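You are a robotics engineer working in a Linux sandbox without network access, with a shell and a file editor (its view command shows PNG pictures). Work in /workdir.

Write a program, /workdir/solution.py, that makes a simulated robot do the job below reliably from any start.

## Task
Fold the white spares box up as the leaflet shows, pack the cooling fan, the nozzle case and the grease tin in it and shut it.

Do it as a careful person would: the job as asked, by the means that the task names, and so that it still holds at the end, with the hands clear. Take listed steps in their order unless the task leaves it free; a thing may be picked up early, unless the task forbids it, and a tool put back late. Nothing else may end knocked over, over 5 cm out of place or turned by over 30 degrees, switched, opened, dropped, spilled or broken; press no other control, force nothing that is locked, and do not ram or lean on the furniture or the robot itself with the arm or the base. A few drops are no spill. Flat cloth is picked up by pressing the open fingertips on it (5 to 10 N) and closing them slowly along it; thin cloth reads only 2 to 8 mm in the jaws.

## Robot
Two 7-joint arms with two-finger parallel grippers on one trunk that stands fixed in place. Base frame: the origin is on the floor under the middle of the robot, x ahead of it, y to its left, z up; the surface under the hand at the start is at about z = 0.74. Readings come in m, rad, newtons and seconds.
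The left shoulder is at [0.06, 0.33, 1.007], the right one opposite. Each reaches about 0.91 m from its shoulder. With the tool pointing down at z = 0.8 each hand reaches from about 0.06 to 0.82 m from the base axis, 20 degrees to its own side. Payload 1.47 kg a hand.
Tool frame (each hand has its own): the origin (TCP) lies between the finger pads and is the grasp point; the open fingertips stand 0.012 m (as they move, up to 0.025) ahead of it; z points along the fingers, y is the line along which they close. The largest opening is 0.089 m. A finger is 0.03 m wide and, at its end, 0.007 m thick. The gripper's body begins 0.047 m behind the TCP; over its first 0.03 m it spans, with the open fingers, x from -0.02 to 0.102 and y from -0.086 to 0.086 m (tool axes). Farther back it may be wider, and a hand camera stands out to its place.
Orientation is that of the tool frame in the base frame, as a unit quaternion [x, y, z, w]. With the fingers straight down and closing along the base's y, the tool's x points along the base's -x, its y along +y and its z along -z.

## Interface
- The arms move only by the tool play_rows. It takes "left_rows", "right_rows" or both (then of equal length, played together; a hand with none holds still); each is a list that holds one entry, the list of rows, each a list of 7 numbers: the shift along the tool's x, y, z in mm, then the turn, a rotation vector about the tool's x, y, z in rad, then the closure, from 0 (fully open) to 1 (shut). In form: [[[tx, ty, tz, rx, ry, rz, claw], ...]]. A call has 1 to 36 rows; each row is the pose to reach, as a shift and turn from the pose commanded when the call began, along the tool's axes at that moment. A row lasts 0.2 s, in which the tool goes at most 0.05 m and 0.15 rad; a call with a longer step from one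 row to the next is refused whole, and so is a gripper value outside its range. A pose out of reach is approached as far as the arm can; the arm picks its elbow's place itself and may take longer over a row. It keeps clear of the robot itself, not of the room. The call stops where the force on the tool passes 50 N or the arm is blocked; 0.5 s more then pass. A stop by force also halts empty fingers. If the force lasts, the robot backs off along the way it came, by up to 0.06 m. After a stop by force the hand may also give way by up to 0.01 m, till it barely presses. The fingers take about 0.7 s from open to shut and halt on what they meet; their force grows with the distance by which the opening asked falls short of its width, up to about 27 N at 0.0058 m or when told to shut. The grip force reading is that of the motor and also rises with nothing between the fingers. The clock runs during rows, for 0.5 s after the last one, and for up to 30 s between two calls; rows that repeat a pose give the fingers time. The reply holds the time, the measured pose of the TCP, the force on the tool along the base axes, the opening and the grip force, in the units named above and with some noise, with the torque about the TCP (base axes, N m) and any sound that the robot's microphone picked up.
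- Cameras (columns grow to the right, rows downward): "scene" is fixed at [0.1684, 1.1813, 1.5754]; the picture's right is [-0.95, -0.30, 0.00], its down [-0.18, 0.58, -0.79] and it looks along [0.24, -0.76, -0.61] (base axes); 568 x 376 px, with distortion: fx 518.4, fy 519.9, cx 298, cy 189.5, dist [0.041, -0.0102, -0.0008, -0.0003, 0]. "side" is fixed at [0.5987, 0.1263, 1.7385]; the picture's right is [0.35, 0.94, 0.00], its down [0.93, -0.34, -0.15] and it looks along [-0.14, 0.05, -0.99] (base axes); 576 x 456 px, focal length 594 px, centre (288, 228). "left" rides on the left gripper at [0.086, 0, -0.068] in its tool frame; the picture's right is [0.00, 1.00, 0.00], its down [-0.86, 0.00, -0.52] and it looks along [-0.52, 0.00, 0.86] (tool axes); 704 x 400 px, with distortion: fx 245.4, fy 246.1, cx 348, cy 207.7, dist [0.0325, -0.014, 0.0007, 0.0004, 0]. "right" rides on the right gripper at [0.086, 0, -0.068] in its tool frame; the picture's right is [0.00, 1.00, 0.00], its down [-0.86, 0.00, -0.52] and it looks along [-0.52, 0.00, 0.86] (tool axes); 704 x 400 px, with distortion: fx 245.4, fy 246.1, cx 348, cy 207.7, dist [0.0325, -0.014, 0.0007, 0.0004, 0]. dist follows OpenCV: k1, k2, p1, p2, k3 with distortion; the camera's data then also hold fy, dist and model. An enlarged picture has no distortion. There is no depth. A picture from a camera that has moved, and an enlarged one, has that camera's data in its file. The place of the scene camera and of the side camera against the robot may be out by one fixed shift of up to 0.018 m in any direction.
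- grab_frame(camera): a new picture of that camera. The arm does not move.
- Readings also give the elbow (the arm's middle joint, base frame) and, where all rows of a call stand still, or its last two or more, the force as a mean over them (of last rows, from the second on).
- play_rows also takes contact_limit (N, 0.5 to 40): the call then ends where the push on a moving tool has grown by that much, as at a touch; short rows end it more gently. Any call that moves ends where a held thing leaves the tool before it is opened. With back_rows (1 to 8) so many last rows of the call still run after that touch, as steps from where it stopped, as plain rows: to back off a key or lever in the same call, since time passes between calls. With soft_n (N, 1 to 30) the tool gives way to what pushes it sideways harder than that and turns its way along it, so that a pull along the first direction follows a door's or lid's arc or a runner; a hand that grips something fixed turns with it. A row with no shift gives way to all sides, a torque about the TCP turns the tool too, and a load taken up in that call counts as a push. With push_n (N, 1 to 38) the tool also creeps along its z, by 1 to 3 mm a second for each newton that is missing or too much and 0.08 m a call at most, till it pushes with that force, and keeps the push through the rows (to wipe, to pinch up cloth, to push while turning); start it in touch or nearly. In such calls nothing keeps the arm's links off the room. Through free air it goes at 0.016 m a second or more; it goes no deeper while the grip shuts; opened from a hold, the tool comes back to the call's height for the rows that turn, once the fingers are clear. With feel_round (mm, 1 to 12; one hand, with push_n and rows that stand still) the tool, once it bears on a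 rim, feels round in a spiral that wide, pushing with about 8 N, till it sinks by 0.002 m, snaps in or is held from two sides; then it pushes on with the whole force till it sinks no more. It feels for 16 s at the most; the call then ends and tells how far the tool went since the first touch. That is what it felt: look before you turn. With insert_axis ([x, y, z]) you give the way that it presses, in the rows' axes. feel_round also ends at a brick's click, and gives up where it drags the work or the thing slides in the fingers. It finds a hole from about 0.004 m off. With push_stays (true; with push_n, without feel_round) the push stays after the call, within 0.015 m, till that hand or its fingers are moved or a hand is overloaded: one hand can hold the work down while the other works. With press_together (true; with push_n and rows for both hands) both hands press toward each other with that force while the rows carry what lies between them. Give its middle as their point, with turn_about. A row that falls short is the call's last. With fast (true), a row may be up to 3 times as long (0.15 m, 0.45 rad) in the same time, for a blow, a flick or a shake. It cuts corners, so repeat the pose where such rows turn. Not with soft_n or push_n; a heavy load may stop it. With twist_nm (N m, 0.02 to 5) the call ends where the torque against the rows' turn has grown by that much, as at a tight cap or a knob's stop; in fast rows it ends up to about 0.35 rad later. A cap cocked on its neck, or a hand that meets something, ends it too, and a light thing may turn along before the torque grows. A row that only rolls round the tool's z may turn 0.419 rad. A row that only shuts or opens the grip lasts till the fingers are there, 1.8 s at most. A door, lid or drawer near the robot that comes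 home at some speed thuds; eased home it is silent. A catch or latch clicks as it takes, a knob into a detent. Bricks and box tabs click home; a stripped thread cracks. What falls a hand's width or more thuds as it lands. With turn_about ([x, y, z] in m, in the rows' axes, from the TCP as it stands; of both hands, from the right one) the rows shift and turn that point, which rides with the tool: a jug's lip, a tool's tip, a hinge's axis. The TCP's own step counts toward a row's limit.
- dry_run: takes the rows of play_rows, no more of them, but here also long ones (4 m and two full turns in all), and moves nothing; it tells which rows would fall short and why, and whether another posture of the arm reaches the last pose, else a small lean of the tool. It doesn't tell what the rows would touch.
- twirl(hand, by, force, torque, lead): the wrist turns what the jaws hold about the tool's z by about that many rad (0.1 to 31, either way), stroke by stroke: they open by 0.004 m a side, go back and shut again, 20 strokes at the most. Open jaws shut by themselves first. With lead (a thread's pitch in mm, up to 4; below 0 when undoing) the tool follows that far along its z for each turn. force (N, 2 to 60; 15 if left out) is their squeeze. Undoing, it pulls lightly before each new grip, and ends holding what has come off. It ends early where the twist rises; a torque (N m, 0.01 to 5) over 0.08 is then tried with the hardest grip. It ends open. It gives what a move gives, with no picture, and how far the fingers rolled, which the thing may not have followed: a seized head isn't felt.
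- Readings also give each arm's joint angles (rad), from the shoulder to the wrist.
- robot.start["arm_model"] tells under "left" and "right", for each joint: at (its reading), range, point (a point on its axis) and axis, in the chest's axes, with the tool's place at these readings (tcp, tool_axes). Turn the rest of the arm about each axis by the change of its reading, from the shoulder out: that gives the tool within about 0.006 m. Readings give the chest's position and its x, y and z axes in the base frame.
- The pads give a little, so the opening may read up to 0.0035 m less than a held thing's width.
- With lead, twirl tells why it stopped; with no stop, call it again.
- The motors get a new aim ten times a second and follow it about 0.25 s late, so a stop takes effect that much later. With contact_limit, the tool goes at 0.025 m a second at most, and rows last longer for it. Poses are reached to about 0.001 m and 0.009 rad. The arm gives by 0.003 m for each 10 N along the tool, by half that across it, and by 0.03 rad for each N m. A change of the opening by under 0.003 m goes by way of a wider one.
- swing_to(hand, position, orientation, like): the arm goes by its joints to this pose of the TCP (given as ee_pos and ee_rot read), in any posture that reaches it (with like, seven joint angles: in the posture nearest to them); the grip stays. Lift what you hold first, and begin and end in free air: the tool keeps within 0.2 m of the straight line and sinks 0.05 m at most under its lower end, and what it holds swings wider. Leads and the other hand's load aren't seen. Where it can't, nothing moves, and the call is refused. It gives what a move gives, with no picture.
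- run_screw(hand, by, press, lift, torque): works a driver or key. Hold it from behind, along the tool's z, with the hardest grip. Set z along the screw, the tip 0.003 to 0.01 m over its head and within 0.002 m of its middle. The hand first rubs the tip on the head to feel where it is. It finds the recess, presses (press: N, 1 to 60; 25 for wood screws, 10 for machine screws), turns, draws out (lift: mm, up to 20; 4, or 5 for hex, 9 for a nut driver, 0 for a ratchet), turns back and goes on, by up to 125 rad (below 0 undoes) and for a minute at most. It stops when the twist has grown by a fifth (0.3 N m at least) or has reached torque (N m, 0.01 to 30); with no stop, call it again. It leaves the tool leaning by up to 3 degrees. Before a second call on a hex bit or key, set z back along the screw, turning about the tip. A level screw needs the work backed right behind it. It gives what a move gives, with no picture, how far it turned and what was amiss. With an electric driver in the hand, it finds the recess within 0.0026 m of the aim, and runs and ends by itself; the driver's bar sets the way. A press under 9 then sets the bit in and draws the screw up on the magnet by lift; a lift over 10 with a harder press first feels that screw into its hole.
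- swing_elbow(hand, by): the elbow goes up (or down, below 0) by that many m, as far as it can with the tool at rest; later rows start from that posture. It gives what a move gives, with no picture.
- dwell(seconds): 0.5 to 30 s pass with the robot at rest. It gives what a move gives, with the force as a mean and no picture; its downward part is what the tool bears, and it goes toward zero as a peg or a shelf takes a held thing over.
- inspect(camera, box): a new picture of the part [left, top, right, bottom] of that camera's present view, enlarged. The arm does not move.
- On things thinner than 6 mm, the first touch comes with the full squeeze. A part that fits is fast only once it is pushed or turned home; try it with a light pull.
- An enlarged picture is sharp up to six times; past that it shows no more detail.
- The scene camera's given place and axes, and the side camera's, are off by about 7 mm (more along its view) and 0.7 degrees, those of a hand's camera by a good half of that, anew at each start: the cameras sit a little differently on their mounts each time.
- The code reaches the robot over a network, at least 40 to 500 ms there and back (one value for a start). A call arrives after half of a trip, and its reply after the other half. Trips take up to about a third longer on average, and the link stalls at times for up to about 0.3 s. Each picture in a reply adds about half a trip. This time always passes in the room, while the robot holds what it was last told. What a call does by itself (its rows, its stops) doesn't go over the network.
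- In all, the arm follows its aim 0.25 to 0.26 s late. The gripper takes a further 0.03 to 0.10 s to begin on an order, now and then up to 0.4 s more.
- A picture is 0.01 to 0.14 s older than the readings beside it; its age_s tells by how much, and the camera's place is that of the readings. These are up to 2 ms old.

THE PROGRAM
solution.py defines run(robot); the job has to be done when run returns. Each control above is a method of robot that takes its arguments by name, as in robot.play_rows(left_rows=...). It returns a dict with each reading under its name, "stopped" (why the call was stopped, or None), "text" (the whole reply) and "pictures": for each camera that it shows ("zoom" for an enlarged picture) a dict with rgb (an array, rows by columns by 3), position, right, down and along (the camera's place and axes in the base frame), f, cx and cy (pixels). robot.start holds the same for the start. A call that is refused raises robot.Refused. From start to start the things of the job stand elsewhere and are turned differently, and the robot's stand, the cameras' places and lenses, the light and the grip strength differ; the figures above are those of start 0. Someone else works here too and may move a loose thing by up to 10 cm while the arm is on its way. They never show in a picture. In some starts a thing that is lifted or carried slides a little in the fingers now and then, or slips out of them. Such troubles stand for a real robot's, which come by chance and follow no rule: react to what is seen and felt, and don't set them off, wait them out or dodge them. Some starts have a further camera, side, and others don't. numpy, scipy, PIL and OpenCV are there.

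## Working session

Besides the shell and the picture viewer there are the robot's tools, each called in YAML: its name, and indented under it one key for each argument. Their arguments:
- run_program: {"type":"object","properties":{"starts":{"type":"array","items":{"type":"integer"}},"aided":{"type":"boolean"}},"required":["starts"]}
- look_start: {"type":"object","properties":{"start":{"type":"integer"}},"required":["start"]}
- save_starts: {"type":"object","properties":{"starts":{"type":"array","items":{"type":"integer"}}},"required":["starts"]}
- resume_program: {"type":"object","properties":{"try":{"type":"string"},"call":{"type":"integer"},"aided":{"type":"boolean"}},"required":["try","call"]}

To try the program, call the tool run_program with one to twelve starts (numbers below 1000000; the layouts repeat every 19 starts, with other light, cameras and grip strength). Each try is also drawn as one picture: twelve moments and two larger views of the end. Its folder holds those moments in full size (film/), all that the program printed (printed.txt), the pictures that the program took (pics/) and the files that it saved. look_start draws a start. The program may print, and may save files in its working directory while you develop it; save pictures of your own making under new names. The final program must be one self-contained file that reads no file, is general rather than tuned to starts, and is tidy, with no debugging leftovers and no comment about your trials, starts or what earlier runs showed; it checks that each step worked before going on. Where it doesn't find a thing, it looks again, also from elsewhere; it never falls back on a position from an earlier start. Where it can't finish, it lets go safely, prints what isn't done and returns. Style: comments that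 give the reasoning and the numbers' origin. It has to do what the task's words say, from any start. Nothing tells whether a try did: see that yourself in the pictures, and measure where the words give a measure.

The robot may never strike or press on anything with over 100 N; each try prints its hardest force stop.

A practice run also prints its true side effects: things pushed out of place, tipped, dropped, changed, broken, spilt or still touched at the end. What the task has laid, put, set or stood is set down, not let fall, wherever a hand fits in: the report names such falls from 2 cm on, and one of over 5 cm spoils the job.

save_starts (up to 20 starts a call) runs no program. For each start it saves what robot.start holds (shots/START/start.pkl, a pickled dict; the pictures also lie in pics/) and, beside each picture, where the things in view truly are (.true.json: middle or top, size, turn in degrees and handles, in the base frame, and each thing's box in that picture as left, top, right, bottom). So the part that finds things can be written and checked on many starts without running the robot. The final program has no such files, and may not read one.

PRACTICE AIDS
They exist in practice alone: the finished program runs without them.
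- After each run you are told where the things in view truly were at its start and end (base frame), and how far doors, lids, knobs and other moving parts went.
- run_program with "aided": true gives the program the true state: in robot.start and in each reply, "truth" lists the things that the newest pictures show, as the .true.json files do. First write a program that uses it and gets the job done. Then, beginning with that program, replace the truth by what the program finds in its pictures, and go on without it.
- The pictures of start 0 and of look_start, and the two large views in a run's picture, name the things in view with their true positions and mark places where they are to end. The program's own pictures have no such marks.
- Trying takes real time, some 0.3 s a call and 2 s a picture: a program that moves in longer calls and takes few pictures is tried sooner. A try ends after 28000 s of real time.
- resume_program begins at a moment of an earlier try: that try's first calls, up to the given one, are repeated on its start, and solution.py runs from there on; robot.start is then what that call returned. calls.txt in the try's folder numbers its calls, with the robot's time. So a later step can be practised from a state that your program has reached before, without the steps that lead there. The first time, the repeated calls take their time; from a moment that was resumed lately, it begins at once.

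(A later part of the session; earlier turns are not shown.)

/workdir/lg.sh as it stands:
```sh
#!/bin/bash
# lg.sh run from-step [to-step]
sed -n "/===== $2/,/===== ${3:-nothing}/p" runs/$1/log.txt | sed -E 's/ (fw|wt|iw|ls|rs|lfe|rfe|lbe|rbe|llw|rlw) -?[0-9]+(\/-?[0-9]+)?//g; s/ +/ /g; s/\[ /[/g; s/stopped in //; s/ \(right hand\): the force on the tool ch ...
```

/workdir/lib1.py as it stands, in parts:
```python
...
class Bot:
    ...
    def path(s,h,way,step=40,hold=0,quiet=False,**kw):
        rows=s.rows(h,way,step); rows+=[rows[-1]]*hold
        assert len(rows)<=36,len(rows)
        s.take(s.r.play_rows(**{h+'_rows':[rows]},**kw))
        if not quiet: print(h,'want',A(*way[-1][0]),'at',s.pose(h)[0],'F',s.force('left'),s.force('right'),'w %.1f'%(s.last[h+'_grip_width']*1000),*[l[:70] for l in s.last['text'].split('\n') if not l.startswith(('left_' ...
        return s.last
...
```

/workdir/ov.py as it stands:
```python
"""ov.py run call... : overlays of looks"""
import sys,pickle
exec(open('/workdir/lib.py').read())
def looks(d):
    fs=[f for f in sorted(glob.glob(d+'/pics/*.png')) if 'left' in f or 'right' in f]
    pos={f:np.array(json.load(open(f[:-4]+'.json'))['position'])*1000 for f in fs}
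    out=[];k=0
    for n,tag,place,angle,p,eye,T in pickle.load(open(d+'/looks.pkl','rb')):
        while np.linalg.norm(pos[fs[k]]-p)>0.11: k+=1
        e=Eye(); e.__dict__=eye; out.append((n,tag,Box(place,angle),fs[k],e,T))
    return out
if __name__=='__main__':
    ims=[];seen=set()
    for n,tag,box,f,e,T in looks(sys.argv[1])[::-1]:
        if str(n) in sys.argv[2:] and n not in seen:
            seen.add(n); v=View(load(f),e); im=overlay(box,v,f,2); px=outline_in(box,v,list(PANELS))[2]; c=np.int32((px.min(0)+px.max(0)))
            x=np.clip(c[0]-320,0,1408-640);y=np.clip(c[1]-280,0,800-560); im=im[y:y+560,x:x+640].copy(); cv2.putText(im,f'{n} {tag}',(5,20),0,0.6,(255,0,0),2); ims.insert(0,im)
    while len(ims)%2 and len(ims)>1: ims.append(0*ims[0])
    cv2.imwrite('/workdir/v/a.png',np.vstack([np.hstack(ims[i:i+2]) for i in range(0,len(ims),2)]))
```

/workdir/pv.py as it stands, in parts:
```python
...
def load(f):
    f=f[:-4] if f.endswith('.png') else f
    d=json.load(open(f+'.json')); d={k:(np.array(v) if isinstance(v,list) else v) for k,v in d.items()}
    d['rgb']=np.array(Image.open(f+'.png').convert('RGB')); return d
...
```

```bash
cd /workdir && cat src/i_poses.py src/m_steps.py src/z_run.py src/dev.txt
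```

```text
# ---------------------------------------------------------------------------------------------
# Hand poses, in the frame of the box or of one of its creases
# ---------------------------------------------------------------------------------------------
SHUT_TIP = np.array([(x, s * half, 25 - back) for x in (-15, 15) for s in (-1, 1)
                     for half, back in ((6, 0), (12.5, 10), (12.5, 22))])


def holding(arm, y, z=CARD, x=0.0):
    """Shut fingers on the card, the wrist leaning to the arm's own side, out of the other's way."""
    return put((x, y, z), facing(0, 30, 90 * arm.sign), tip())


def touching(point, normal, attitude):
    """The shut fingers against the face of a card whose middle plane passes `point`."""
    thickness = np.max(-(apply(attitude, SHUT_TIP) - apply(attitude, tip())) @ normal)
    return put(point + (CARD / 2 + thickness) * normal, attitude, tip())


class Crease:
    """A panel that one open finger raises from the table and folds over with its pad. The frame lies
    under the crease, x toward the panel's parent. `side` (1 or -1) is where along y the camera is."""

    def __init__(self, name, side, y=0.0, width=None):
        self.side = side
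        self.frame = shift(y=y) @ PANELS[name].frame
        self.width = width or PANELS[name].width

    def attitude(self, back, roll=0.0, skew=0.0):
        return turn('z', self.side * skew) @ turn('y', -back) @ turn('x', -self.side * roll) @ facing(90 * self.side)

    def edge(self, angle):
        """The lower corner of the free edge, with the panel up by `angle`."""
        return vec(-self.width * cos(angle) - 1.5 * sin(angle), 0, 1.5 + self.width * sin(angle) - 1.5 * cos(angle))

    def pad(self, point, back, gap, finger=1):
        """The outer finger's (1) or the inner finger's (-1) pad tip at `point`, the wrist leaning back."""
        return self.frame @ put(point, self.attitude(back), tip(gap, -finger * self.side)), gap

    def corner(self, x, z, back=5.0, roll=-2.0, skew=3.0):
        """The outer fingertip's leading corner at (x, z); as given it is the lowest and touches first."""
        return self.frame @ put((x, -15 * self.side, z), self.attitude(back, roll, skew), tip(OPEN, -self.side, -15))

    def landing(self, z=0.0):
        return self.corner(-self.width - 7, z)

    def arc(self, start, end):
        """The pad 9 below the free edge, from one angle to another. The fingers narrow as the panel
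        comes over, so that the inner one stays off the holding hand."""
        way = []
        for angle in np.linspace(start, end, int(abs(end - start) / 8) + 2):
            slope = max(angle, 78)
            way.append(self.pad(self.edge(angle) - 9 * vec(-cos(slope), 0, sin(slope)),
                                np.interp(angle, [110, 150], [12, -3]), np.interp(angle, [60, 110], [OPEN, 30])))
        return way


CREASES = {'front wall': Crease('front wall', -1, width=103.5), 'lid flap': Crease('lid flap', 1),
           **{f'{side} side': Crease(f'{side} side', -s, 25) for s, side in SIDES.items()},
           **{f'{side} lid wing': Crease(f'{side} lid wing', -s, 33) for s, side in SIDES.items()}}


def on_ear(s, e, stand, angle):
    """Shut fingers on the outer face of the ear at corner (s, e), 36 from its crease and 9 above the
    floor's, where the push hardly bends the side that carries it. `stand` is that side's angle."""
    up, inward, out = vec(s * cos(stand), 0, sin(stand)), vec(-s * sin(stand), 0, cos(stand)), vec(0, e, 0)
    point = vec(s * 91.5, e * 78.5, 1.5) + 9 * up + 36 * (out * cos(angle) + inward * sin(angle))
    return touching(point, out * sin(angle) - inward * cos(angle), facing(90 * e))


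def on_side(s, angle):
    """Shut fingers on the outer face of a standing side, 35 up from its crease."""
    return touching(vec(s * (91.5 + 35 * cos(angle)), -45, 1.5 + 35 * sin(angle)),
                    vec(s * sin(angle), 0, -cos(angle)), facing(-90, 15, -90))


def behind_lid(y, z, lean, gap=0.0):
    """The left hand leaning back from the lid, the tip of its front finger at (y, z)."""
    return put((0, y, z), facing(0, lean, 90), tip(gap, 1)), gap


def before_flap(y, z, lean=20.0):
    """The right hand leaning back from the front wall, the far edge of its shut tips at (y, z)."""
    return put((0, y, z), facing(-90, lean, -90), tip(0, 0, -15)), 0.0


def round_back_wall(angle, lean, gap=0.0):
    """On the lid's outer face, 180 from the back wall's crease, with both up by `angle`."""
    return behind_lid(81.5 + 180 * cos(angle), 1.5 + 180 * sin(angle), lean, gap)


def astride_flap(rise, gap, above=14.0):
    """The left hand's fingers on both sides of the flap, with back wall and lid lifted by `rise`."""
    radius, lean = 202.5 - min(1.5, rise / 13), 12 - 0.7 * rise
    point = 0, 81.5 + radius * cos(rise) + above * sin(lean), 1.5 + radius * sin(rise) + above * cos(lean)
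    return put(point, facing(0, lean, 90), tip(gap)), gap


def on_lid(gape, radius=86.0):
    """The left hand's front finger on the lid, which is `gape` short of shut; the other is behind the box."""
    return behind_lid(81.5 - radius * cos(gape) + 3 * sin(gape), 51 + radius * sin(gape) + 3 * cos(gape),
                      np.interp(gape, [24, 75], [27, 40]), OPEN)


def on_flap(gape, bend):
    """The right hand on the flap of that lid, 28 below its crease, with the flap bent by `bend`."""
    slope = bend - gape
    return before_flap(81.5 - 153 * cos(gape) - 28 * cos(slope) - 1.5 * sin(slope),
                       51 + 153 * sin(gape) - 28 * sin(slope) + 1.5 * cos(slope))


def gripping(name, x, y, camera, z, lean=0.0, toward=0.0):
    """Fingers on both sides of a spare at (x, y), their tips at that z, or higher if they lean."""
    return put((x, y, z + 25 * sin(lean)), facing(camera, lean, toward), tip(SPARES[name][1]))


def finger_points(gap):
    """Points all round both fingers near their tips, in the tool frame."""
    return np.array([(x, s * (gap / 2 + out), tip_z(gap)) for x in (-15, 0, 15) for s in (-1, 1) for out in (0, 12)])


def off_tray(points):
    """How far the points (box frame) are from the folded tray's walls, and from the lid behind it."""
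    x, y = abs(points[..., 0]), points[..., 1]
    return np.max([x - 93, -83 - y, y - 300, np.minimum(89 - x, 73 - abs(y))], 0)


# ---------------------------------------------------------------------------------------------
# Where the box should stand
# ---------------------------------------------------------------------------------------------


def tray_poses(left, right):
    """The outermost poses of folding the tray: (arm, pose, gap, whether the fingers need the table)."""
    return [(right, holding(right, -55), 0, True), (left, holding(left, 35), 0, True),
            (right, CREASES['front wall'].landing(), OPEN, True),
            *((left, CREASES[f'{side} side'].landing(), OPEN, True) for side in SIDES.values()),
            *((arm, on_ear(s, arm.sign, 88, -35), 0, False) for s in SIDES for arm in (left, right))]


def lid_poses(left, right):
    """The same for folding the lid, packing and shutting."""
    return [(right, holding(right, 170), 0, True), (left, *behind_lid(330, 30, 45), False),
            (right, *before_flap(-40, 56, 0), False), (right, shift(40, 33, 96) @ facing(90), 60, False),
            *((left, CREASES[name].landing(), OPEN, True) for name in ('left lid wing', 'right lid wing', 'lid flap'))]


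class Stage:
    """Judges places for the box. An ease of 0 is just possible, and 1 is comfortable."""

    def __init__(self, box, room, spares):
        self.place, self.room, self.spares = box.place, room, spares
        self.outline = np.vstack([apply(inv(box.pose) @ pose, PANELS[name].marks[::8, :3])
                                  for name, pose in box.poses().items()])

    @staticmethod
    def at(spots, yaw, points):
        return apply(turn('z', yaw), points) + np.c_[spots, np.full(len(spots), TABLE)][:, None]

    def clearance(self, spots, yaw):
        outline = self.at(spots, yaw, self.outline)
        return np.array([self.room.off_leaflet(outline).min(1), off_spares(self.spares, outline).min(1)])

    def ease(self, poses, spots, yaw):
        ease = [*(self.clearance(spots, yaw) - 8) / 15]
        for arm, pose, gap, lands in poses:
            hand = self.at(spots, yaw, apply(pose, hand_points(gap)))
            stretch, roll = arm.posture(self.at(spots, yaw, [pose[:3, 3]])[:, 0], turn('z', yaw) @ pose)
            longest = 600 if lands and not gap else 630  # pinning the card down takes a less stretched arm
            ease += [(longest - stretch) / 50, (stretch - 150) / 60, (180 - abs(roll)) / 20,
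                     (self.room.off_leaflet(hand).min(1) - 8) / 20, (off_spares(self.spares, hand[:, :4]).min(1) - 10) / 15]
            if lands:
                ease.append((self.room.on_table(hand[:, :4]).min(1) - 5) / 15)
        return np.array(ease)

    def cost(self, poses, later, spots, yaw):
        """Grows as an ease falls short of 1, and steeply near 0. The later poses count less, since
        the box can be moved again for them."""
        ease = self.ease(poses, spots, yaw)
        cost = np.sum(np.clip(1 - ease, 0, None) ** 2 + 30 * np.clip(0.25 - ease, 0, None) ** 2, 0) + 0.3 * (yaw / 27) ** 2
        return cost + 0.3 * np.sum(np.clip(1 - self.ease(later, spots, yaw), 0, 1.5) ** 2, 0)

    def grip(self, arm, y):
        """Where across the card, at that y, the hand presses to slide it: over the table and in reach."""
        def ease(pose):
            pose = Box(self.place).pose @ pose
            return min(45, self.room.on_table(pose[:3, 3]), arm.to_spare(pose[:3, 3], pose)[0])

        return arm, max((put((x, y, CARD), facing(0), tip()) for x in (0, -45, 45)), key=ease)

    def way_is_free(self, goal, grips):
        """Whether sliding straight there takes the box no nearer to anything than 6 mm, or than it is."""
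        least = np.minimum(self.clearance(self.place[None, :2], self.place[2]) - 2, 6)
        for *spot, yaw in np.linspace(self.place, goal, 12)[1:]:
            if np.any(self.clearance([spot], yaw) < least):
                return False
            for arm, pose in grips:
                point = self.at([spot], yaw, [pose[:3, 3]])[0, 0]
                if min(arm.to_spare(point, turn('z', yaw) @ pose)[0], self.room.on_table(point) - 20) < 0:
                    return False
        return True

    def better(self, poses, later, grips):
        """The easiest place that has a free way, or None if no place is much easier than the present one."""
        limit = self.cost(poses, later, self.place[None, :2], self.place[2])[0] - 0.6
        if limit < 0.3:
            return None
        spots, places = grid((450, 130), 200, 8, 0)[:, 12:-12, :2].reshape(-1, 2), []
        for yaw in np.arange(-27.0, 28, 3):
            free = spots[self.clearance(spots, yaw).min(0) > 6]
            cost = self.cost(poses, later, free, yaw) + np.linalg.norm(free - self.place[:2], axis=1) / 1000
            places += [(c, *spot, yaw) for c, spot in zip(cost, free) if c < limit]
        return next((vec(*place) for _, *place in sorted(places)[:600] if self.way_is_free(place, grips)), None)
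    # ----- the steps of the leaflet -----

    def fold_sides(self):
        self.stage(tray_poses(self.left, self.right), lid_poses(self.left, self.right))
        self.hold(self.right, -55, 32, 130)
        for side in SIDES.values():
            self.fold(f'{side} side', 158, 30, 82, 130)

    def fold_ears(self):
        for s in (1, -1):
            self.fold_ear(self.left, s)
        self.left.rise(150)
        self.release()
        self.hold(self.left, 35, 30, -110)
        for s in (1, -1):
            self.fold_ear(self.right, s)
            self.square_side(s)

    def lock_front(self):
        def action():
            self.rig.clicks = 0
            self.tuck_in()
            self.seat()
            self.locked = True
            self.box.angle.update(dict.fromkeys(LOCKED, 90.0))

        def check():
            self.look(self.right, -110, None if self.locked else
                      {'inner wall': (1, 99), 'wall top': (1, 99), 'front wall': (30, 99)})
            return self.locked

        self.raise_front()
        self.persist(self.right, action, check, 'the front wall does not lock', tries=3)
        self.release()

    def fold_lid(self):
        self.stage(lid_poses(self.left, self.right))
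        self.hold(self.right, 170, 30, 270)
        for side in SIDES.values():
            self.fold(f'{side} lid wing', 168, 15, 91, 270)
        self.fold('lid flap', 135, 0, 55, 270)
        self.release(park=False)

    def raise_back(self):
        self.hold(self.right, 25, 25, 270)
        self.lift_lid()
        self.stand_back()
        self.park(self.left)
        self.release(park=False)

    def pack(self):
        for _ in range(15):
            self.spot(self.look(self.right, -120), apply(self.box.pose, (0, -160, 0)), 300)
            loose = [name for name in SPARES if name not in self.packed]
            if not loose:
                return
            self.seek_all()
            # The easiest first, and of those the nearest: it makes room, and nothing is carried over it.
            name = max(loose, key=lambda n: min(self.grip_on(n)[0], 0.8)
                       - np.linalg.norm(self.spares[n][:2] - self.box.place[:2]) / 2000)
            if self.in_box(self.spares[name]) and self.grip_on(name)[0] < 0:
                self.packed.add(name)
                continue
            try:
                place = self.place_for(name)
                if self.pick(name):
                    self.carry(name, place)
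            except Trouble as why:
                print(f'Trying again, as {why}.')
                self.put_back()
        raise Trouble('not all the spares are in the box')

    def shut(self):
        def gape():
            return 180 - self.box.angle['back wall'] - self.box.angle['lid']

        def action():
            if gape() < 14:
                self.press_lid()
            else:
                self.bring_lid_down()
            self.box.angle.update({'back wall': 88.0, 'lid': 91.0, 'lid flap': 89.0, 'left lid wing': 92.0, 'right lid wing': 92.0})

        def check():
            self.park(self.left)
            self.rig.call('dwell', seconds=10)
            view = self.look(self.right, -110, {'lid': (52, 100), 'back wall': (76, 91)})
            if any(map(self.in_box, find_spares([view], self.room, self.box.place, 120).values())):
                self.box.angle.update({'back wall': 70.0, 'lid': 46.0, 'lid flap': 60.0})  # sprung open
            return self.box.angle['back wall'] > 83 and gape() < 5

        self.look(self.right, -120, {'back wall': (21, 90)})
        self.persist(self.right, action, check, 'the lid does not stay shut')

    def let_go(self):
        """Leaves nothing held and both hands clear."""
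        for arm in (self.right, self.left):
            try:
                if arm is self.right and self.picked_at is not None:
                    self.put_back()
                arm.rise(self.rig.ceiling, speed=60)
                self.park(arm)
            except Trouble as why:
                print(f'The {arm.side} hand stays where it is, as {why}.')


def run(robot):
    dev_prepare(robot)  #D
    job = Job(robot)
    steps = [('finding the blank', job.survey), ('folding the sides up', job.fold_sides),
             ('turning the ears in', job.fold_ears), ('locking the front wall', job.lock_front),
             ('folding the wings and the flap', job.fold_lid), ('raising the back wall', job.raise_back),
             ('packing the spares', job.pack), ('shutting the lid', job.shut)]
    steps = dev_start(job, steps)  #D
    try:
        while steps:
            dev_save(job, steps[0][1].__name__)  #D
            steps[0][1]()
            steps.pop(0)
        print('The box is folded, packed and shut.')
    except Trouble as why:
        print(f'Stopped, as {why}. Not done: {", ".join(name for name, _ in steps)}.')
    dev_save(job, 'end')  #D
    job.let_go()

# ---- development aids ----
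import pickle, base64, json
np.set_printoptions(precision=1, suppress=True, linewidth=250)
TRUTH = {}; FRESH = set(); NCALL = [0]; LOG = []; FIRST = LAST = STATE = None
def short(n): return ''.join(w[0] for w in n.split())
def log(*a):
    with open('log.txt', 'a') as f: print(*a, file=f)
def dev_call(rig, name, args, reply):
    NCALL[0] += 1; FRESH.clear()
    for t in reply.get('truth', []) or []:
        n = t['name'].replace('white spares box', '').strip(); TRUTH[n] = t; FRESH.add(n)
    if 'left_ee_pos' in reply and name != 'grab_frame':
        with open('joints.txt', 'a') as f: print(NCALL[0], 't%.1f' % reply['clock'], name[:5], *[x for s in ('left', 'right') for x in (s[0].upper(), np.round(np.array(reply[s + '_ee_pos']) * 1000).astype(int), np.round(np.degrees(reply[s + '_joint angles'])).astype(int), np.round(np.array(reply[s + '_elbow']) * 1000).astype(int))], file=f)
    if reply.get('stopped'): log('   STOP', reply['stopped'][:150])
    for l in reply['text'].split('\n'):
        if any(k in l for k in ('heard', 'short', 'left the', 'slip')) and not l.startswith('truth'): log('   TEXT', l[:170])
LOOKS = []
def dev_spares(job, found):
    log('   spares', *['%s %s' % (short(n), v) + (' err %s' % (v[:2] - np.array(TRUTH[n]['centre'][:2]) * 1000) if n in TRUTH else '') for n, v in found.items()], '| unseen', [short(n) for n in SPARES if n in FRESH and n not in found])
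def dev(job, tag, *a, box=None, view=None):
    s = ''
    if view is not None:
        LOOKS.append((NCALL[0], tag, box.place, dict(box.angle), view.nominal[:3, 3], dict(view.eye.__dict__), {n: TRUTH[n] for n in FRESH})); pickle.dump(LOOKS, open('looks.pkl', 'wb'))
    if box is not None:
        T = TRUTH.get('')
        s = str(box.place) + (' err ' + str(box.place - [T['centre'][0] * 1000, T['centre'][1] * 1000, T['yaw']]) if T else '')
        s += ' ' + ' '.join('%s %.0f' % (short(n), v) + ('/%.0f' % TRUTH[n]['now'] if n in FRESH else '') for n, v in box.angle.items() if v or (n in FRESH and abs(TRUTH[n].get('now', 0)) > 2))
    elif FRESH:
        new = {n: round(TRUTH[n]['now']) for n in FRESH if 'now' in TRUTH[n]}
        s = ' '.join('%s=%d' % (short(n), v) for n, v in sorted(new.items()) if abs(v - OLD.get(n, 0)) >= 2)
        OLD.update({n: v for n, v in new.items() if abs(v - OLD.get(n, 0)) >= 2})
    log('%d t%.0f' % (NCALL[0], job.rig.last['clock']), tag, *[round(float(x), 2) if isinstance(x, float) else x for x in a], s)
OLD = {}
def dev_save(job, name):
    d = dict(box=job.box and (job.box.place, job.box.angle), room=job.room and job.room.__dict__, spares=job.spares, packed=job.packed, locked=job.locked,
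             holder=job.holder and (job.holder[0].side, job.holder[1]), arms={a.side: (a.aim, a.gap, a.eye.__dict__) for a in (job.left, job.right)}, n=NCALL[0], ceiling=job.rig.ceiling)
    pickle.dump(d, open('state_%s.pkl' % name, 'wb')); log('=====', name, 'call', NCALL[0], 't', job.rig.last['clock'], job.left.reading('joint angles'), job.right.reading('joint angles'))
def dev_prepare(robot):
    if STATE: robot.start['arm_model'] = MODEL
def dev_start(job, steps):
    names = [s[1].__name__ for s in steps]
    if STATE:
        d = pickle.loads(base64.b64decode(STATE)); job.box = Box(*d['box']); job.room = Room.__new__(Room); job.room.__dict__ = d['room']
        job.spares, job.packed, job.locked = d['spares'], set(d['packed']), d['locked']; NCALL[0] = d['n']; job.rig.ceiling = d.get('ceiling', 100.0)
        job.holder = d['holder'] and (getattr(job, d['holder'][0]), d['holder'][1])
        for s, (aim, gap, eye) in d['arms'].items(): a = getattr(job, s); a.aim, a.gap, a.eye.__dict__ = aim, gap, eye
    return steps[names.index(FIRST) if FIRST else 0:names.index(LAST) + 1 if LAST else None]
```

```bash
cd /workdir && cat src/k_pack.py
```

```text
    def lift_lid(self):
        """Lifts lid and back wall by the flap, so that they stay far enough off the table for a finger."""
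        arm = self.left

        def action():
            start = self.box.angle['back wall']
            arm.travel(self.box.pose @ astride_flap(start, 45, 70)[0], 45)
            self.play(arm, [astride_flap(start, 45)], speed=80)
            self.play(arm, [astride_flap(start, 0)], rest=4, loaded=True)
            dev(self, 'pinch', arm.width, self.box.pose[:3, :3].T @ arm.force)  #D
            try:
                self.play(arm, [astride_flap(a, 0) for a in np.linspace(start, 55, 7)[1:]], speed=80, loaded=True, rest=5)
                dev(self, 'lifted', arm.width, self.box.pose[:3, :3].T @ arm.force)  #D
                self.play(arm, [astride_flap(40, 0), astride_flap(28, 0)], speed=80, loaded=True)
            finally:
                arm.go(arm.aim, 50, loaded=True, rest=2)
            self.play(arm, [astride_flap(28, 50, 75)], speed=80, loaded=True)
            self.box.angle['back wall'] = 16.0

        def check():
            self.look(arm, 250, {'back wall': (0, 45)})
            return self.box.angle['back wall'] > 10

        self.persist(arm, action, check, 'the lid does not come off the table')

    def stand_back(self):
        """Stands the back wall up against the ears. It springs back half way, clear of the packing."""
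        arm = self.left

        def action():
            arm.travel(self.box.pose @ behind_lid(330, 160, 20)[0], 0)
            self.play(arm, [behind_lid(330, 30, 45), behind_lid(255, 28, 45)], speed=120)
            self.rig.ceiling = 240.0
            self.play(arm, [round_back_wall(a, np.interp(a, [40, 80], [45, 35])) for a in range(20, 101, 10)],
                      speed=100, loaded=True)
            dev(self, 'upright', self.box.pose[:3, :3].T @ arm.force)  #D
            self.rig.call('dwell', seconds=20)
            self.play(arm, [round_back_wall(a, 40) for a in range(90, 34, -11)] + [behind_lid(320, 120, 30)],
                      speed=100, loaded=True)
            self.box.angle['back wall'] = 45.0

        def check():
            self.look(arm, 150, {'back wall': (0, 90)})
            return self.box.angle['back wall'] > 33

        self.persist(arm, action, check, 'the back wall does not stay up', tries=3)

    # ----- packing -----

    def in_box(self, spare):
        x, y, _ = apply(inv(self.box.pose), (*spare[:2], TABLE))
        return abs(x) < 88 and abs(y) < 75

    def spot(self, view, middle, half):
        """Notes the spares that the view shows near `middle`, and returns their names."""
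        found = find_spares([view], self.room, middle, half)
        dev_spares(self, found)  #D
        self.spares.update(found)
        self.packed -= {name for name, spare in found.items() if not self.in_box(spare)}
        return set(found)

    def seek(self, name):
        """Looks for a spare where it was last seen, then over the whole table."""
        arm = self.right
        spots = [(*self.spares.pop(name)[:2], TABLE + 250)] if name in self.spares else []
        for spot in spots + [(x, y, HIGH) for y in (-200, -380, -20, 160) for x in (400, 520)]:
            arm.travel(arm.raised(shift(*spot) @ facing(-60), 0), over=spot[2] - TABLE, strict=False)
            if name in self.spot(arm.view(), spot, 330):
                return
        raise Trouble(f'the {name} is not to be seen')

    def seek_all(self):
        for name in SPARES:
            if name not in self.spares:
                self.seek(name)

    def finger_room(self, name, pose, gap):
        """How near the fingers in that pose come to the tray and to the other spares."""
        points = apply(pose, finger_points(gap))
        others = {other: spare for other, spare in self.spares.items() if other != name}
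        return min(off_spares(others, points).min(), off_tray(apply(inv(self.box.pose), points)).min())

    def grip_on(self, name):
        """The best way to take that spare: (ease, opening, pose with the fingertips at the table). The
        case has to be taken across its width and the fan by two of its sides; the tin is round. The
        hand leans toward its shoulder only for a spare that it can't reach otherwise."""
        arm, (x, y, angle), options = self.right, self.spares[name], []
        toward = np.degrees(np.arctan2(arm.shoulder[1] - y, arm.shoulder[0] - x))
        cameras = angle + np.arange(0, 360, {'nozzle case': 180, 'cooling fan': 90, 'grease tin': 15}[name])
        for camera, lean, play in itertools.product(cameras, (0, 6, 12, 20), (22, 16, 10)):
            pose = gripping(name, x, y, camera, TABLE + CARD * self.in_box((x, y)), lean, toward)
            reach, roll = arm.to_spare(pose[:3, 3] + (0, 0, 85), pose)
            gap = SPARES[name][1] + play
            hand = apply(pose, hand_points(gap))
            body = apply(inv(self.box.pose), hand[4:])
            ease = min(self.finger_room(name, pose, gap) / 8, play / 22, (reach - 12) / 20, (roll - 3) / 20,
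                       self.room.off_leaflet(hand).min() / 20, 1 if body[:, 1].max() < 110 else off_tray(body).min() / 20)
            # Pads that tilt against the spare's sides hold it by two edges only.
            ease -= lean / 100 + 2 * abs(pose[2, 1]) + (175 - roll) / 2000
            options.append((ease, gap, pose))
        return max(options, key=lambda option: option[0])

    def place_for(self, name):
        """The spare's place on the floor (box frame), or if something lies there, the nearest free one.
        The places keep clear of the wings and the flap, which come down inside the walls."""
        length, width = SPARES[name]
        body = np.array([(x * length / 2, y * width / 2, 15) for x in (-1, 0, 1) for y in (-1, 0, 1)])
        others = {other: spare for other, spare in self.spares.items() if other != name}
        places = [(x, y) for x in range(-44, 45, 4) for y in range(-58 + length // 2, 68 - length // 2, 4)]
        for place in [PLACES[name]] + sorted(places, key=lambda p: np.linalg.norm(vec(*p) - PLACES[name])):
            pose = self.box.pose @ gripping(name, *place, 90, 8)
            if self.finger_room(name, pose, width + 9) > 2 and off_spares(others, apply(pose, body)).min() > 4:
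                return place
        raise Trouble(f'there is no room for the {name}')

    def pick(self, name):
        """Takes the spare, if a last look from close above finds it where it was. Returns whether."""
        arm, width = self.right, SPARES[name][1]
        (_, gap, pose), known = self.grip_on(name), self.spares[name]
        arm.perch(pose, gap)
        arm.go(shift(z=85) @ pose)
        if name not in self.spot(arm.view(), known, 150):  # it is gone, or the lamp's glare hides it from here
            self.seek(name)
        ease, gap, pose = self.grip_on(name)
        if np.linalg.norm((self.spares[name] - known)[:2]) > 12 or ease < -0.3:
            return False
        arm.follow([*arm.between(arm.pose, shift(z=85) @ pose), (shift(z=85) @ pose, gap), shift(z=36) @ pose])
        if arm.go(shift(z=5) @ pose, speed=25, contact_limit=8):
            raise Trouble(f'a finger came down on something beside the {name}')
        arm.go(arm.aim, 0, loaded=True, rest=3)
        dev(self, 'gripped', name, arm.width, arm.force)  #D
        if abs(arm.width - width) > 5:
            raise Trouble(f'the {name} is not between the fingers')
        self.picked_at = arm.pose
        return True

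    def carry(self, name, place):
        """Into the box: just clear of the other spares as far as the wall, then just clear of that."""
        arm = self.right
        goal, start = self.box.pose @ gripping(name, *place, 90, 72), arm.pose
        way = [shift(z=28) @ start]
        line = np.linspace(start[:3, 3], goal[:3, 3], 40)
        near = np.flatnonzero(off_tray(apply(inv(self.box.pose), line)) < 55)[0]
        if near:
            outside = goal.copy()
            outside[:3, 3] = *line[near, :2], way[0][2, 3]
            way += [*arm.between(way[0], outside), arm.raised(outside, 0)]
        way.append(shift(z=goal[2, 3] - way[-1][2, 3]) @ way[-1])
        arm.follow([*way, *arm.between(way[-1], goal), goal], speed=120)
        dev(self, 'over', name, arm.width, arm.force)  #D
        if arm.width < 12:
            raise Trouble(f'the {name} slipped out of the fingers')
        arm.go(shift(z=-33) @ goal, speed=60)
        self.set_down(24)
        self.spares[name] = vec(*apply(self.box.pose, (*place, 0))[:2], self.box.place[2] + 90)
        self.packed.add(name)

    def set_down(self, highest):
        """Lowers what the right hand holds till it touches. Lets go if the fingertips are then no higher
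        than `highest`: a spare that has slid down in the grip touches early, but not as early as on another."""
        arm = self.right
        arm.go(shift(z=TABLE + 2 - apply(arm.pose, tip(arm.width))[2]) @ arm.pose, speed=20, contact_limit=3)
        height = apply(arm.pose, tip(arm.width))[2] - TABLE
        dev(self, 'set down', height, arm.width, arm.force)  #D
        if height > highest:
            raise Trouble('the spare does not get down')
        arm.go(arm.pose, arm.width + 9, rest=3)
        self.picked_at = None
        arm.rise(110, speed=80)

    def put_back(self):
        """After a mishap: what is still between the fingers goes back to where it was taken from."""
        arm = self.right
        if self.picked_at is not None and arm.width > 12:
            arm.rise(100, speed=60)
            arm.follow([*arm.between(arm.pose, arm.raised(self.picked_at, 100)), arm.raised(self.picked_at, 100),
                        shift(z=30) @ self.picked_at], speed=100, strict=False)
            self.set_down(45)
        else:
            self.picked_at = None
            arm.go(arm.pose, min(OPEN, arm.width + 10), rest=2)
            arm.rise(110, speed=60)

    # ----- shutting -----

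    def bring_lid_down(self):
        """The left hand brings the lid over while the right one backs the front wall, since nothing
        holds the box now. The right hand then bends the flap in and guides it down inside the wall.
        The lid has no stop and could be pressed into the box, so it is pressed level by position."""
        left, right = self.left, self.right

        def gently(arm, way, speed):
            self.play(arm, way, speed=speed, loaded=True)
            dev(self, 'shut ' + arm.side, self.box.pose[:3, :3].T @ arm.force)  #D
            if np.linalg.norm(arm.force) > 14:  # a lid that runs free takes 5 N at the most
                raise Trouble('the lid catches on something')

        def withdraw():
            y, z = apply(inv(self.box.pose) @ right.pose, tip(0, 0, -15))[1:]
            self.play(right, [before_flap(min(y - 20, -100), z + 3), before_flap(-125, 110)], speed=60)

        right.travel(self.box.pose @ before_flap(-125, 110, 30)[0], 0)
        self.play(right, [before_flap(-100, 44, 30), before_flap(-83.5, 44, 30)], speed=80)
        start = min(35, self.box.angle['back wall'] - 10)
        left.travel(self.box.pose @ shift(y=70, z=25) @ round_back_wall(start, 55, OPEN)[0], OPEN)
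        try:
            gently(left, [round_back_wall(a, np.interp(a, [40, 90], [55, 40]), OPEN) for a in np.linspace(start, 100, 6)], 100)
            gently(left, [on_lid(75, 125), *map(on_lid, (70, 60, 50, 40))], 70)
            gently(left, [on_lid(32), on_lid(24)], 40)
            gently(right, [before_flap(-105, 50, 30), before_flap(-110, 112), on_flap(24, 50), on_flap(24, 66)], 80)
            gently(right, [on_flap(24, 85), on_flap(24, 100), on_flap(23, 118)], 30)
            gently(right, [on_flap(18, 118), on_flap(13.5, 116)], 30)
            gently(left, [behind_lid(4.2, 65.5, 24, OPEN)], 30)
        except Trouble:
            withdraw()
            left.go(shift(*self.box.pose[:3, :3] @ (0, 20, 80)) @ left.pose, speed=60)
            raise
        withdraw()
        self.play(left, [behind_lid(4.2, 52, 24, OPEN)], speed=15, loaded=True, contact_limit=15)
        dev(self, 'level', apply(inv(self.box.pose) @ left.pose, tip(OPEN, 1)), self.box.pose[:3, :3].T @ left.force)  #D
        self.rig.call('dwell', seconds=30)
        self.play(left, [behind_lid(8, 62, 24, OPEN)], speed=10)
        self.play(left, [behind_lid(25, 140, 24, OPEN)], speed=80)

    def press_lid(self):
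        """Presses a lid level that stands only a little proud."""
        arm = self.right
        arm.travel(self.box.pose @ before_flap(-40, 100, 0)[0], 0)
        self.play(arm, [before_flap(-40, 52, 0)], speed=25, contact_limit=15)
        dev(self, 'pressed', apply(inv(self.box.pose) @ arm.pose, tip()), arm.force)  #D
        self.rig.call('dwell', seconds=20)
        arm.rise(110, speed=30)
```

```bash
cd /workdir && ./lg.sh 053_start7 lock_front | cut -c1-200 | head -70; ls runs/053_start7; grep -n "" runs/053_start7/printed.txt | head -20
```

```text
===== lock_front call 127 t 439.0 [0.2 0.2 0. 2.5 1. 0.6 -0.8] [2.2 0.5 -1.6 2. 0.5 1.2 2.3]
131 t449 landed [-109.6 0.5] [-1.7 -0.1 5.9] 
132 t451 edge [-102.9 0.5] [-4.6 -0.2 7.1] 
133 t454 edge [-102.2 0.3] [-6.1 0.4 7.4] 
134 t456 edge [-102.1 0.4] [-7.1 -1.4 5. ] 
135 t458 lift [-101.6 7.5] [-6.6 -0.4 -0.2] fw=2 wt=2
136 t459 roll [-102.5 9.3] [-8.6 1.4 0.2] iw=2
137 t462 up [-82.7 61.3] [-3.4 1.1 0.2] fw=25 iw=10 wt=12
142 t475 look right -110 0 184/263 [397.8 98.5 -14.5] err [0.8 -0.5 -0.5]
142 t475 look right -110 120 184/263 [397.8 98.5 -14.5] err [0.8 -0.5 -0.5]
146 t489 over 95 [-0.4 -1.3 5. ] 48.6 fw=91 iw=12 wt=80
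 TEXT right hand out of reach, approached as far as the arm can: row 4 (row 4: joint 1 at its end (1 is at the shoulder); short by 0.006 m and 0.122 rad)
 STOP row 6 (right hand): the held thing left the tool; the commanded pose is now the measured one
 TEXT row 6 (right hand): the held thing left the tool; the commanded pose is now the measured one
 TEXT right hand out of reach, approached as far as the arm can: row 3 (row 3: joint 1 at its end (1 is at the shoulder); short by 0.009 m and 0.017 rad)
152 t500 look right -110 0 123/158 [396.7 95.3 -14.5] err [-0.3 -4.7 -0.5]
156 t514 over 95 [0.3 -5.9 5.5] 51.3 iw=23 rfe=101 wt=74
 TEXT right hand out of reach, approached as far as the arm can: row 4 (row 4: joint 1 at its end (1 is at the shoulder); short by 0.005 m and 0.105 rad)
 STOP row 6 (right hand): the held thing left the tool; the commanded pose is now the measured one
 TEXT row 6 (right hand): the held thing left the tool; the commanded pose is now the measured one
 TEXT right hand out of reach, approached as far as the arm can: row 6 (row 6: joint 1 at its end (1 is at the shoulder); short by 0.001 m and 0.052 rad)
162 t525 look right -110 0 118/151 [396.8 96.1 -14.6] err [-0.2 -3.9 0.4]
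166 t538 over 95 [0.4 -6.5 6.8] 50.5 iw=31 wt=69
 TEXT right hand out of reach, approached as far as the arm can: row 4 (row 4: joint 1 at its end (1 is at the shoulder); short by 0.004 m and 0.122 rad)
 STOP row 6 (right hand): the held thing left the tool; the commanded pose is now the measured one
 TEXT row 6 (right hand): the held thing left the tool; the commanded pose is now the measured one
 TEXT right hand out of reach, approached as far as the arm can: row 6 (row 6: joint 1 at its end (1 is at the shoulder); short by 0.002 m and 0.052 rad)
172 t549 look right -110 0 116/152 [397.4 97. -14.6] err [0.4 -4. 0.4]
===== end call 172 t 549.4 [0.2 0.2 0. 2.5 1. 0.6 -0.8] [2.4 0.6 -1.8 2.1 0.6 1.3 2.2]
calls.txt
film
film.png
joints.txt
log.txt
looks.pkl
pics
printed.txt
solution.py
state_end.pkl
state_fold_ears.pkl
state_fold_sides.pkl
state_lock_front.pkl
state_survey.pkl
1:Trying again, as the right hand does not get to [380.  29. 778.].
2:Trying again, as the right hand does not get to [379.  26. 778.].
3:Trying again, as the right hand does not get to [379.  27. 778.].
4:Stopped, as the front wall does not lock. Not done: locking the front wall, folding the wings and the flap, raising the back wall, packing the spares, shutting the lid.
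```

```bash
cd /workdir && awk '$1>=120 && $1<=160' runs/053_start7/joints.txt | sed 's/L \[.*\] R/R/' | cut -c1-160; python - <<'E'
import pickle
d=pickle.load(open('shots/0/start.pkl','rb')) if __import__('os').path.exists('shots/0/start.pkl') else None
import numpy as np
print(np.degrees(d['arm_model']['right']['range']))
E
cat t14.py; cat t15.py; cat t16.py
```

```text
120 t427.0 play_ R [380  32 970] [127  30 -91 112  32  72 129] [  17 -183 1262]
122 t430.6 play_ R [259  82 840] [149  30 -85 138  59  37 125] [ -44 -208 1261]
123 t432.0 play_ R [258  79 785] [135  32 -68 138  71  31 117] [ -28 -173 1246]
124 t434.2 play_ R [282  74 802] [134  30 -71 137  66  34 116] [ -16 -177 1249]
125 t436.8 play_ R [261  78 855] [153  28 -89 139  55  38 127] [ -39 -218 1266]
126 t439.0 play_ R [379  31 969] [127  26 -89 112  28  70 132] [  24 -197 1270]
128 t441.6 play_ R [379  31 969] [127  26 -89 112  28  70 132] [  26 -194 1272]
129 t445.4 play_ R [362 -45 826] [ 144   -4 -101  144   -6   30   65] [ 114 -308 1296]
130 t447.2 play_ R [364 -46 761] [ 163  -22 -126  142  -43   25   91] [ 204 -330 1265]
131 t448.9 play_ R [365 -46 756] [ 165  -23 -127  142  -44   25   92] [ 211 -332 1262]
132 t451.3 play_ R [366 -40 756] [ 166  -24 -127  140  -44   26   92] [ 215 -326 1258]
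133 t453.7 play_ R [367 -39 756] [ 166  -25 -127  140  -44   27   92] [ 216 -328 1260]
134 t456.2 play_ R [367 -39 756] [ 166  -24 -127  140  -44   27   92] [ 217 -326 1263]
135 t457.8 play_ R [367 -38 764] [ 164  -23 -125  140  -42   27   91] [ 212 -327 1263]
136 t459.4 play_ R [366 -39 766] [ 147  -38 -114  137  -32   32   68] [ 252 -397 1224]
137 t461.8 play_ R [371 -20 818] [ 142  -36 -104  134  -26   39   68] [ 232 -402 1240]
138 t467.4 play_ R [391  67 846] [ 166  -28 -116  125  -34   36   86] [ 223 -320 1253]
139 t469.1 play_ R [380  36 883] [146 -21 -98 131 -25  37  79] [ 182 -348 1277]
140 t473.1 play_ R [372  -7 970] [112  -9 -63 121  -8  64 157] [ 109 -334 1302]
141 t475.2 swing R [370  -8 970] [ 136   33 -103  119   34   73  124] [ -14 -190 1260]
143 t482.8 play_ R [ 345 -103  877] [ 161   33 -127  155   59   47    4] [ -52 -243 1269]
144 t484.3 play_ R [354 -83 821] [ 147   16 -113  158  100   39  -39] [  36 -255 1295]
145 t486.3 play_ R [367 -23 823] [ 144   -8 -101  147  102   14  -43] [ 134 -319 1293]
146 t488.9 play_ R [381  29 800] [ 166  -46 -105  125  106  -31  -58] [ 286 -332 1200]
147 t491.1 play_ R [381  28 789] [175 -80 -91 108  93 -75 -62] [ 352 -299 1054]
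148 t493.1 play_ R [383  31 824] [175 -78 -88 106  97 -77 -63] [ 348 -300 1073]
149 t494.1 play_ R [381  28 847] [175 -74 -87 106 101 -77 -64] [ 343 -301 1091]
150 t495.5 play_ R [382  27 922] [175 -56 -92  98 120 -72 -74] [ 304 -297 1173]
151 t500.4 swing R [370  -8 970] [ 136   33 -103  119   34   72  124] [ -13 -189 1258]
153 t507.1 play_ R [ 345 -106  877] [ 160   34 -127  155   59   48    4] [ -53 -243 1272]
154 t508.7 play_ R [352 -88 821] [ 147   18 -115  159   99   41  -38] [  28 -251 1293]
155 t510.7 play_ R [364 -28 825] [ 142   -1 -100  149  101   21  -39] [ 105 -299 1301]
156 t513.8 play_ R [378  23 800] [ 165  -47 -104  126  105  -32  -58] [ 286 -340 1197]
157 t515.5 play_ R [378  22 785] [174 -83 -89 110  91 -78 -61] [ 356 -305 1042]
158 t517.5 play_ R [378  27 824] [175 -78 -88 108  97 -77 -63] [ 349 -304 1074]
159 t518.4 play_ R [380  21 847] [174 -73 -87 107 102 -76 -64] [ 342 -308 1097]
160 t520.4 play_ R [375  16 940] [175 -60 -86  99 116 -80 -53] [ 316 -296 1159]
[[-175.00021824  175.00021824]
 [-115.99988929  118.00008495]
 [-175.00021824  175.00021824]
 [  -3.00000702  181.00023227]
 [-175.00021824  175.00021824]
 [ -94.99984018  178.00022526]
 [-175.00021824  175.00021824]]
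import sys,re,numpy as np,glob
for d in sys.argv[1:]:
    out={}
    for l in open(d+'/joints.txt'):
        g=[np.array(x.split(),int) for x in re.findall(r'\[([^\]]*)\]',l)]
        for s,(p,q,e) in zip('LR',(g[:3],g[3:])):
            for j in (0,2,4,6):
                if abs(q[j])>160: out.setdefault(f'{s}{j+1}',[]).append((int(l.split()[0]),q[j],p[2]-740))
    print(d)
    for k,v in sorted(out.items()):
        runs=[];
        for n,q,z in v:
            if runs and n-runs[-1][1]<=3: runs[-1][1]=n;runs[-1][2]=max(runs[-1][2],q,key=abs);runs[-1][3]=min(runs[-1][3],z)
            else: runs.append([n,n,q,z])
        print('  ',k,' '.join('%d-%d:%d(z%d)'%tuple(r) for r in runs))
import sys; exec(open('ov.py').read().split("if __name__")[0])
d,call,name=sys.argv[1],int(sys.argv[2]),sys.argv[3]
n,tag,box,f,e,T=[l for l in looks(d) if l[0]==call][-1]; v=View(load(f),e)
for a in range(*map(int,sys.argv[4:7])):
    box.angle[name]=a; p,m,px,nr=outline_in(box,v,[name]); o=edge_offsets(v,px,nr,2.5)
    print(a,len(o),np.isfinite(o).sum(),np.sum(np.where(np.isfinite(o),1-(o/3)**2,-0.3)).round(1))
box.angle[name]=T[name]['now'] if name in T else float(sys.argv[7]); c=v.project(apply(box.poses()[name],np.r_[PANELS[name].corners.mean(0),0])).astype(int)
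crop=lambda im:cv2.resize(im[c[1]-40:c[1]+40,c[0]-50:c[0]+50],None,fx=5,fy=5,interpolation=cv2.INTER_NEAREST)
g=lambda a,lo,hi:cv2.cvtColor(np.uint8(np.clip(np.nan_to_num((a-lo)/(hi-lo)),0,1)*255),cv2.COLOR_GRAY2BGR)
cv2.imwrite('v/a.png',np.hstack([crop(g(v.colours[...,0],-.1,.55)),crop(g(v.colours[...,2],-1.2,.3)),overlay(box,v,f,5)[5*(c[1]-40):5*(c[1]+40),5*(c[0]-50):5*(c[0]+50)]]))
import sys; exec(open('ov.py').read().split("if __name__")[0])
for d in sys.argv[1:]:
    n,tag,box,f,e,T=looks(d)[-1]; v=View(load(f),e); room=Room.__new__(Room); room.__dict__=pickle.load(open(d+'/state_end.pkl','rb'))['room']
    box.angle.update({'back wall': 88.0, 'lid': 91.0, 'lid flap': 89.0, 'left lid wing': 92.0, 'right lid wing': 92.0})
    sl={n:4 for n in ('back wall','lid','lid flap','left lid wing','right lid wing','left back ear','right back ear')}
    fit(box,[v],sl); sweep(box,v,'lid',np.arange(52,101,3)); sweep(box,v,'back wall',np.arange(76,92,3)); print(fit(box,[v],sl),box.place,{k:round(box.angle[k]) for k in sl},find_spares([v],room,box.place,120))
```

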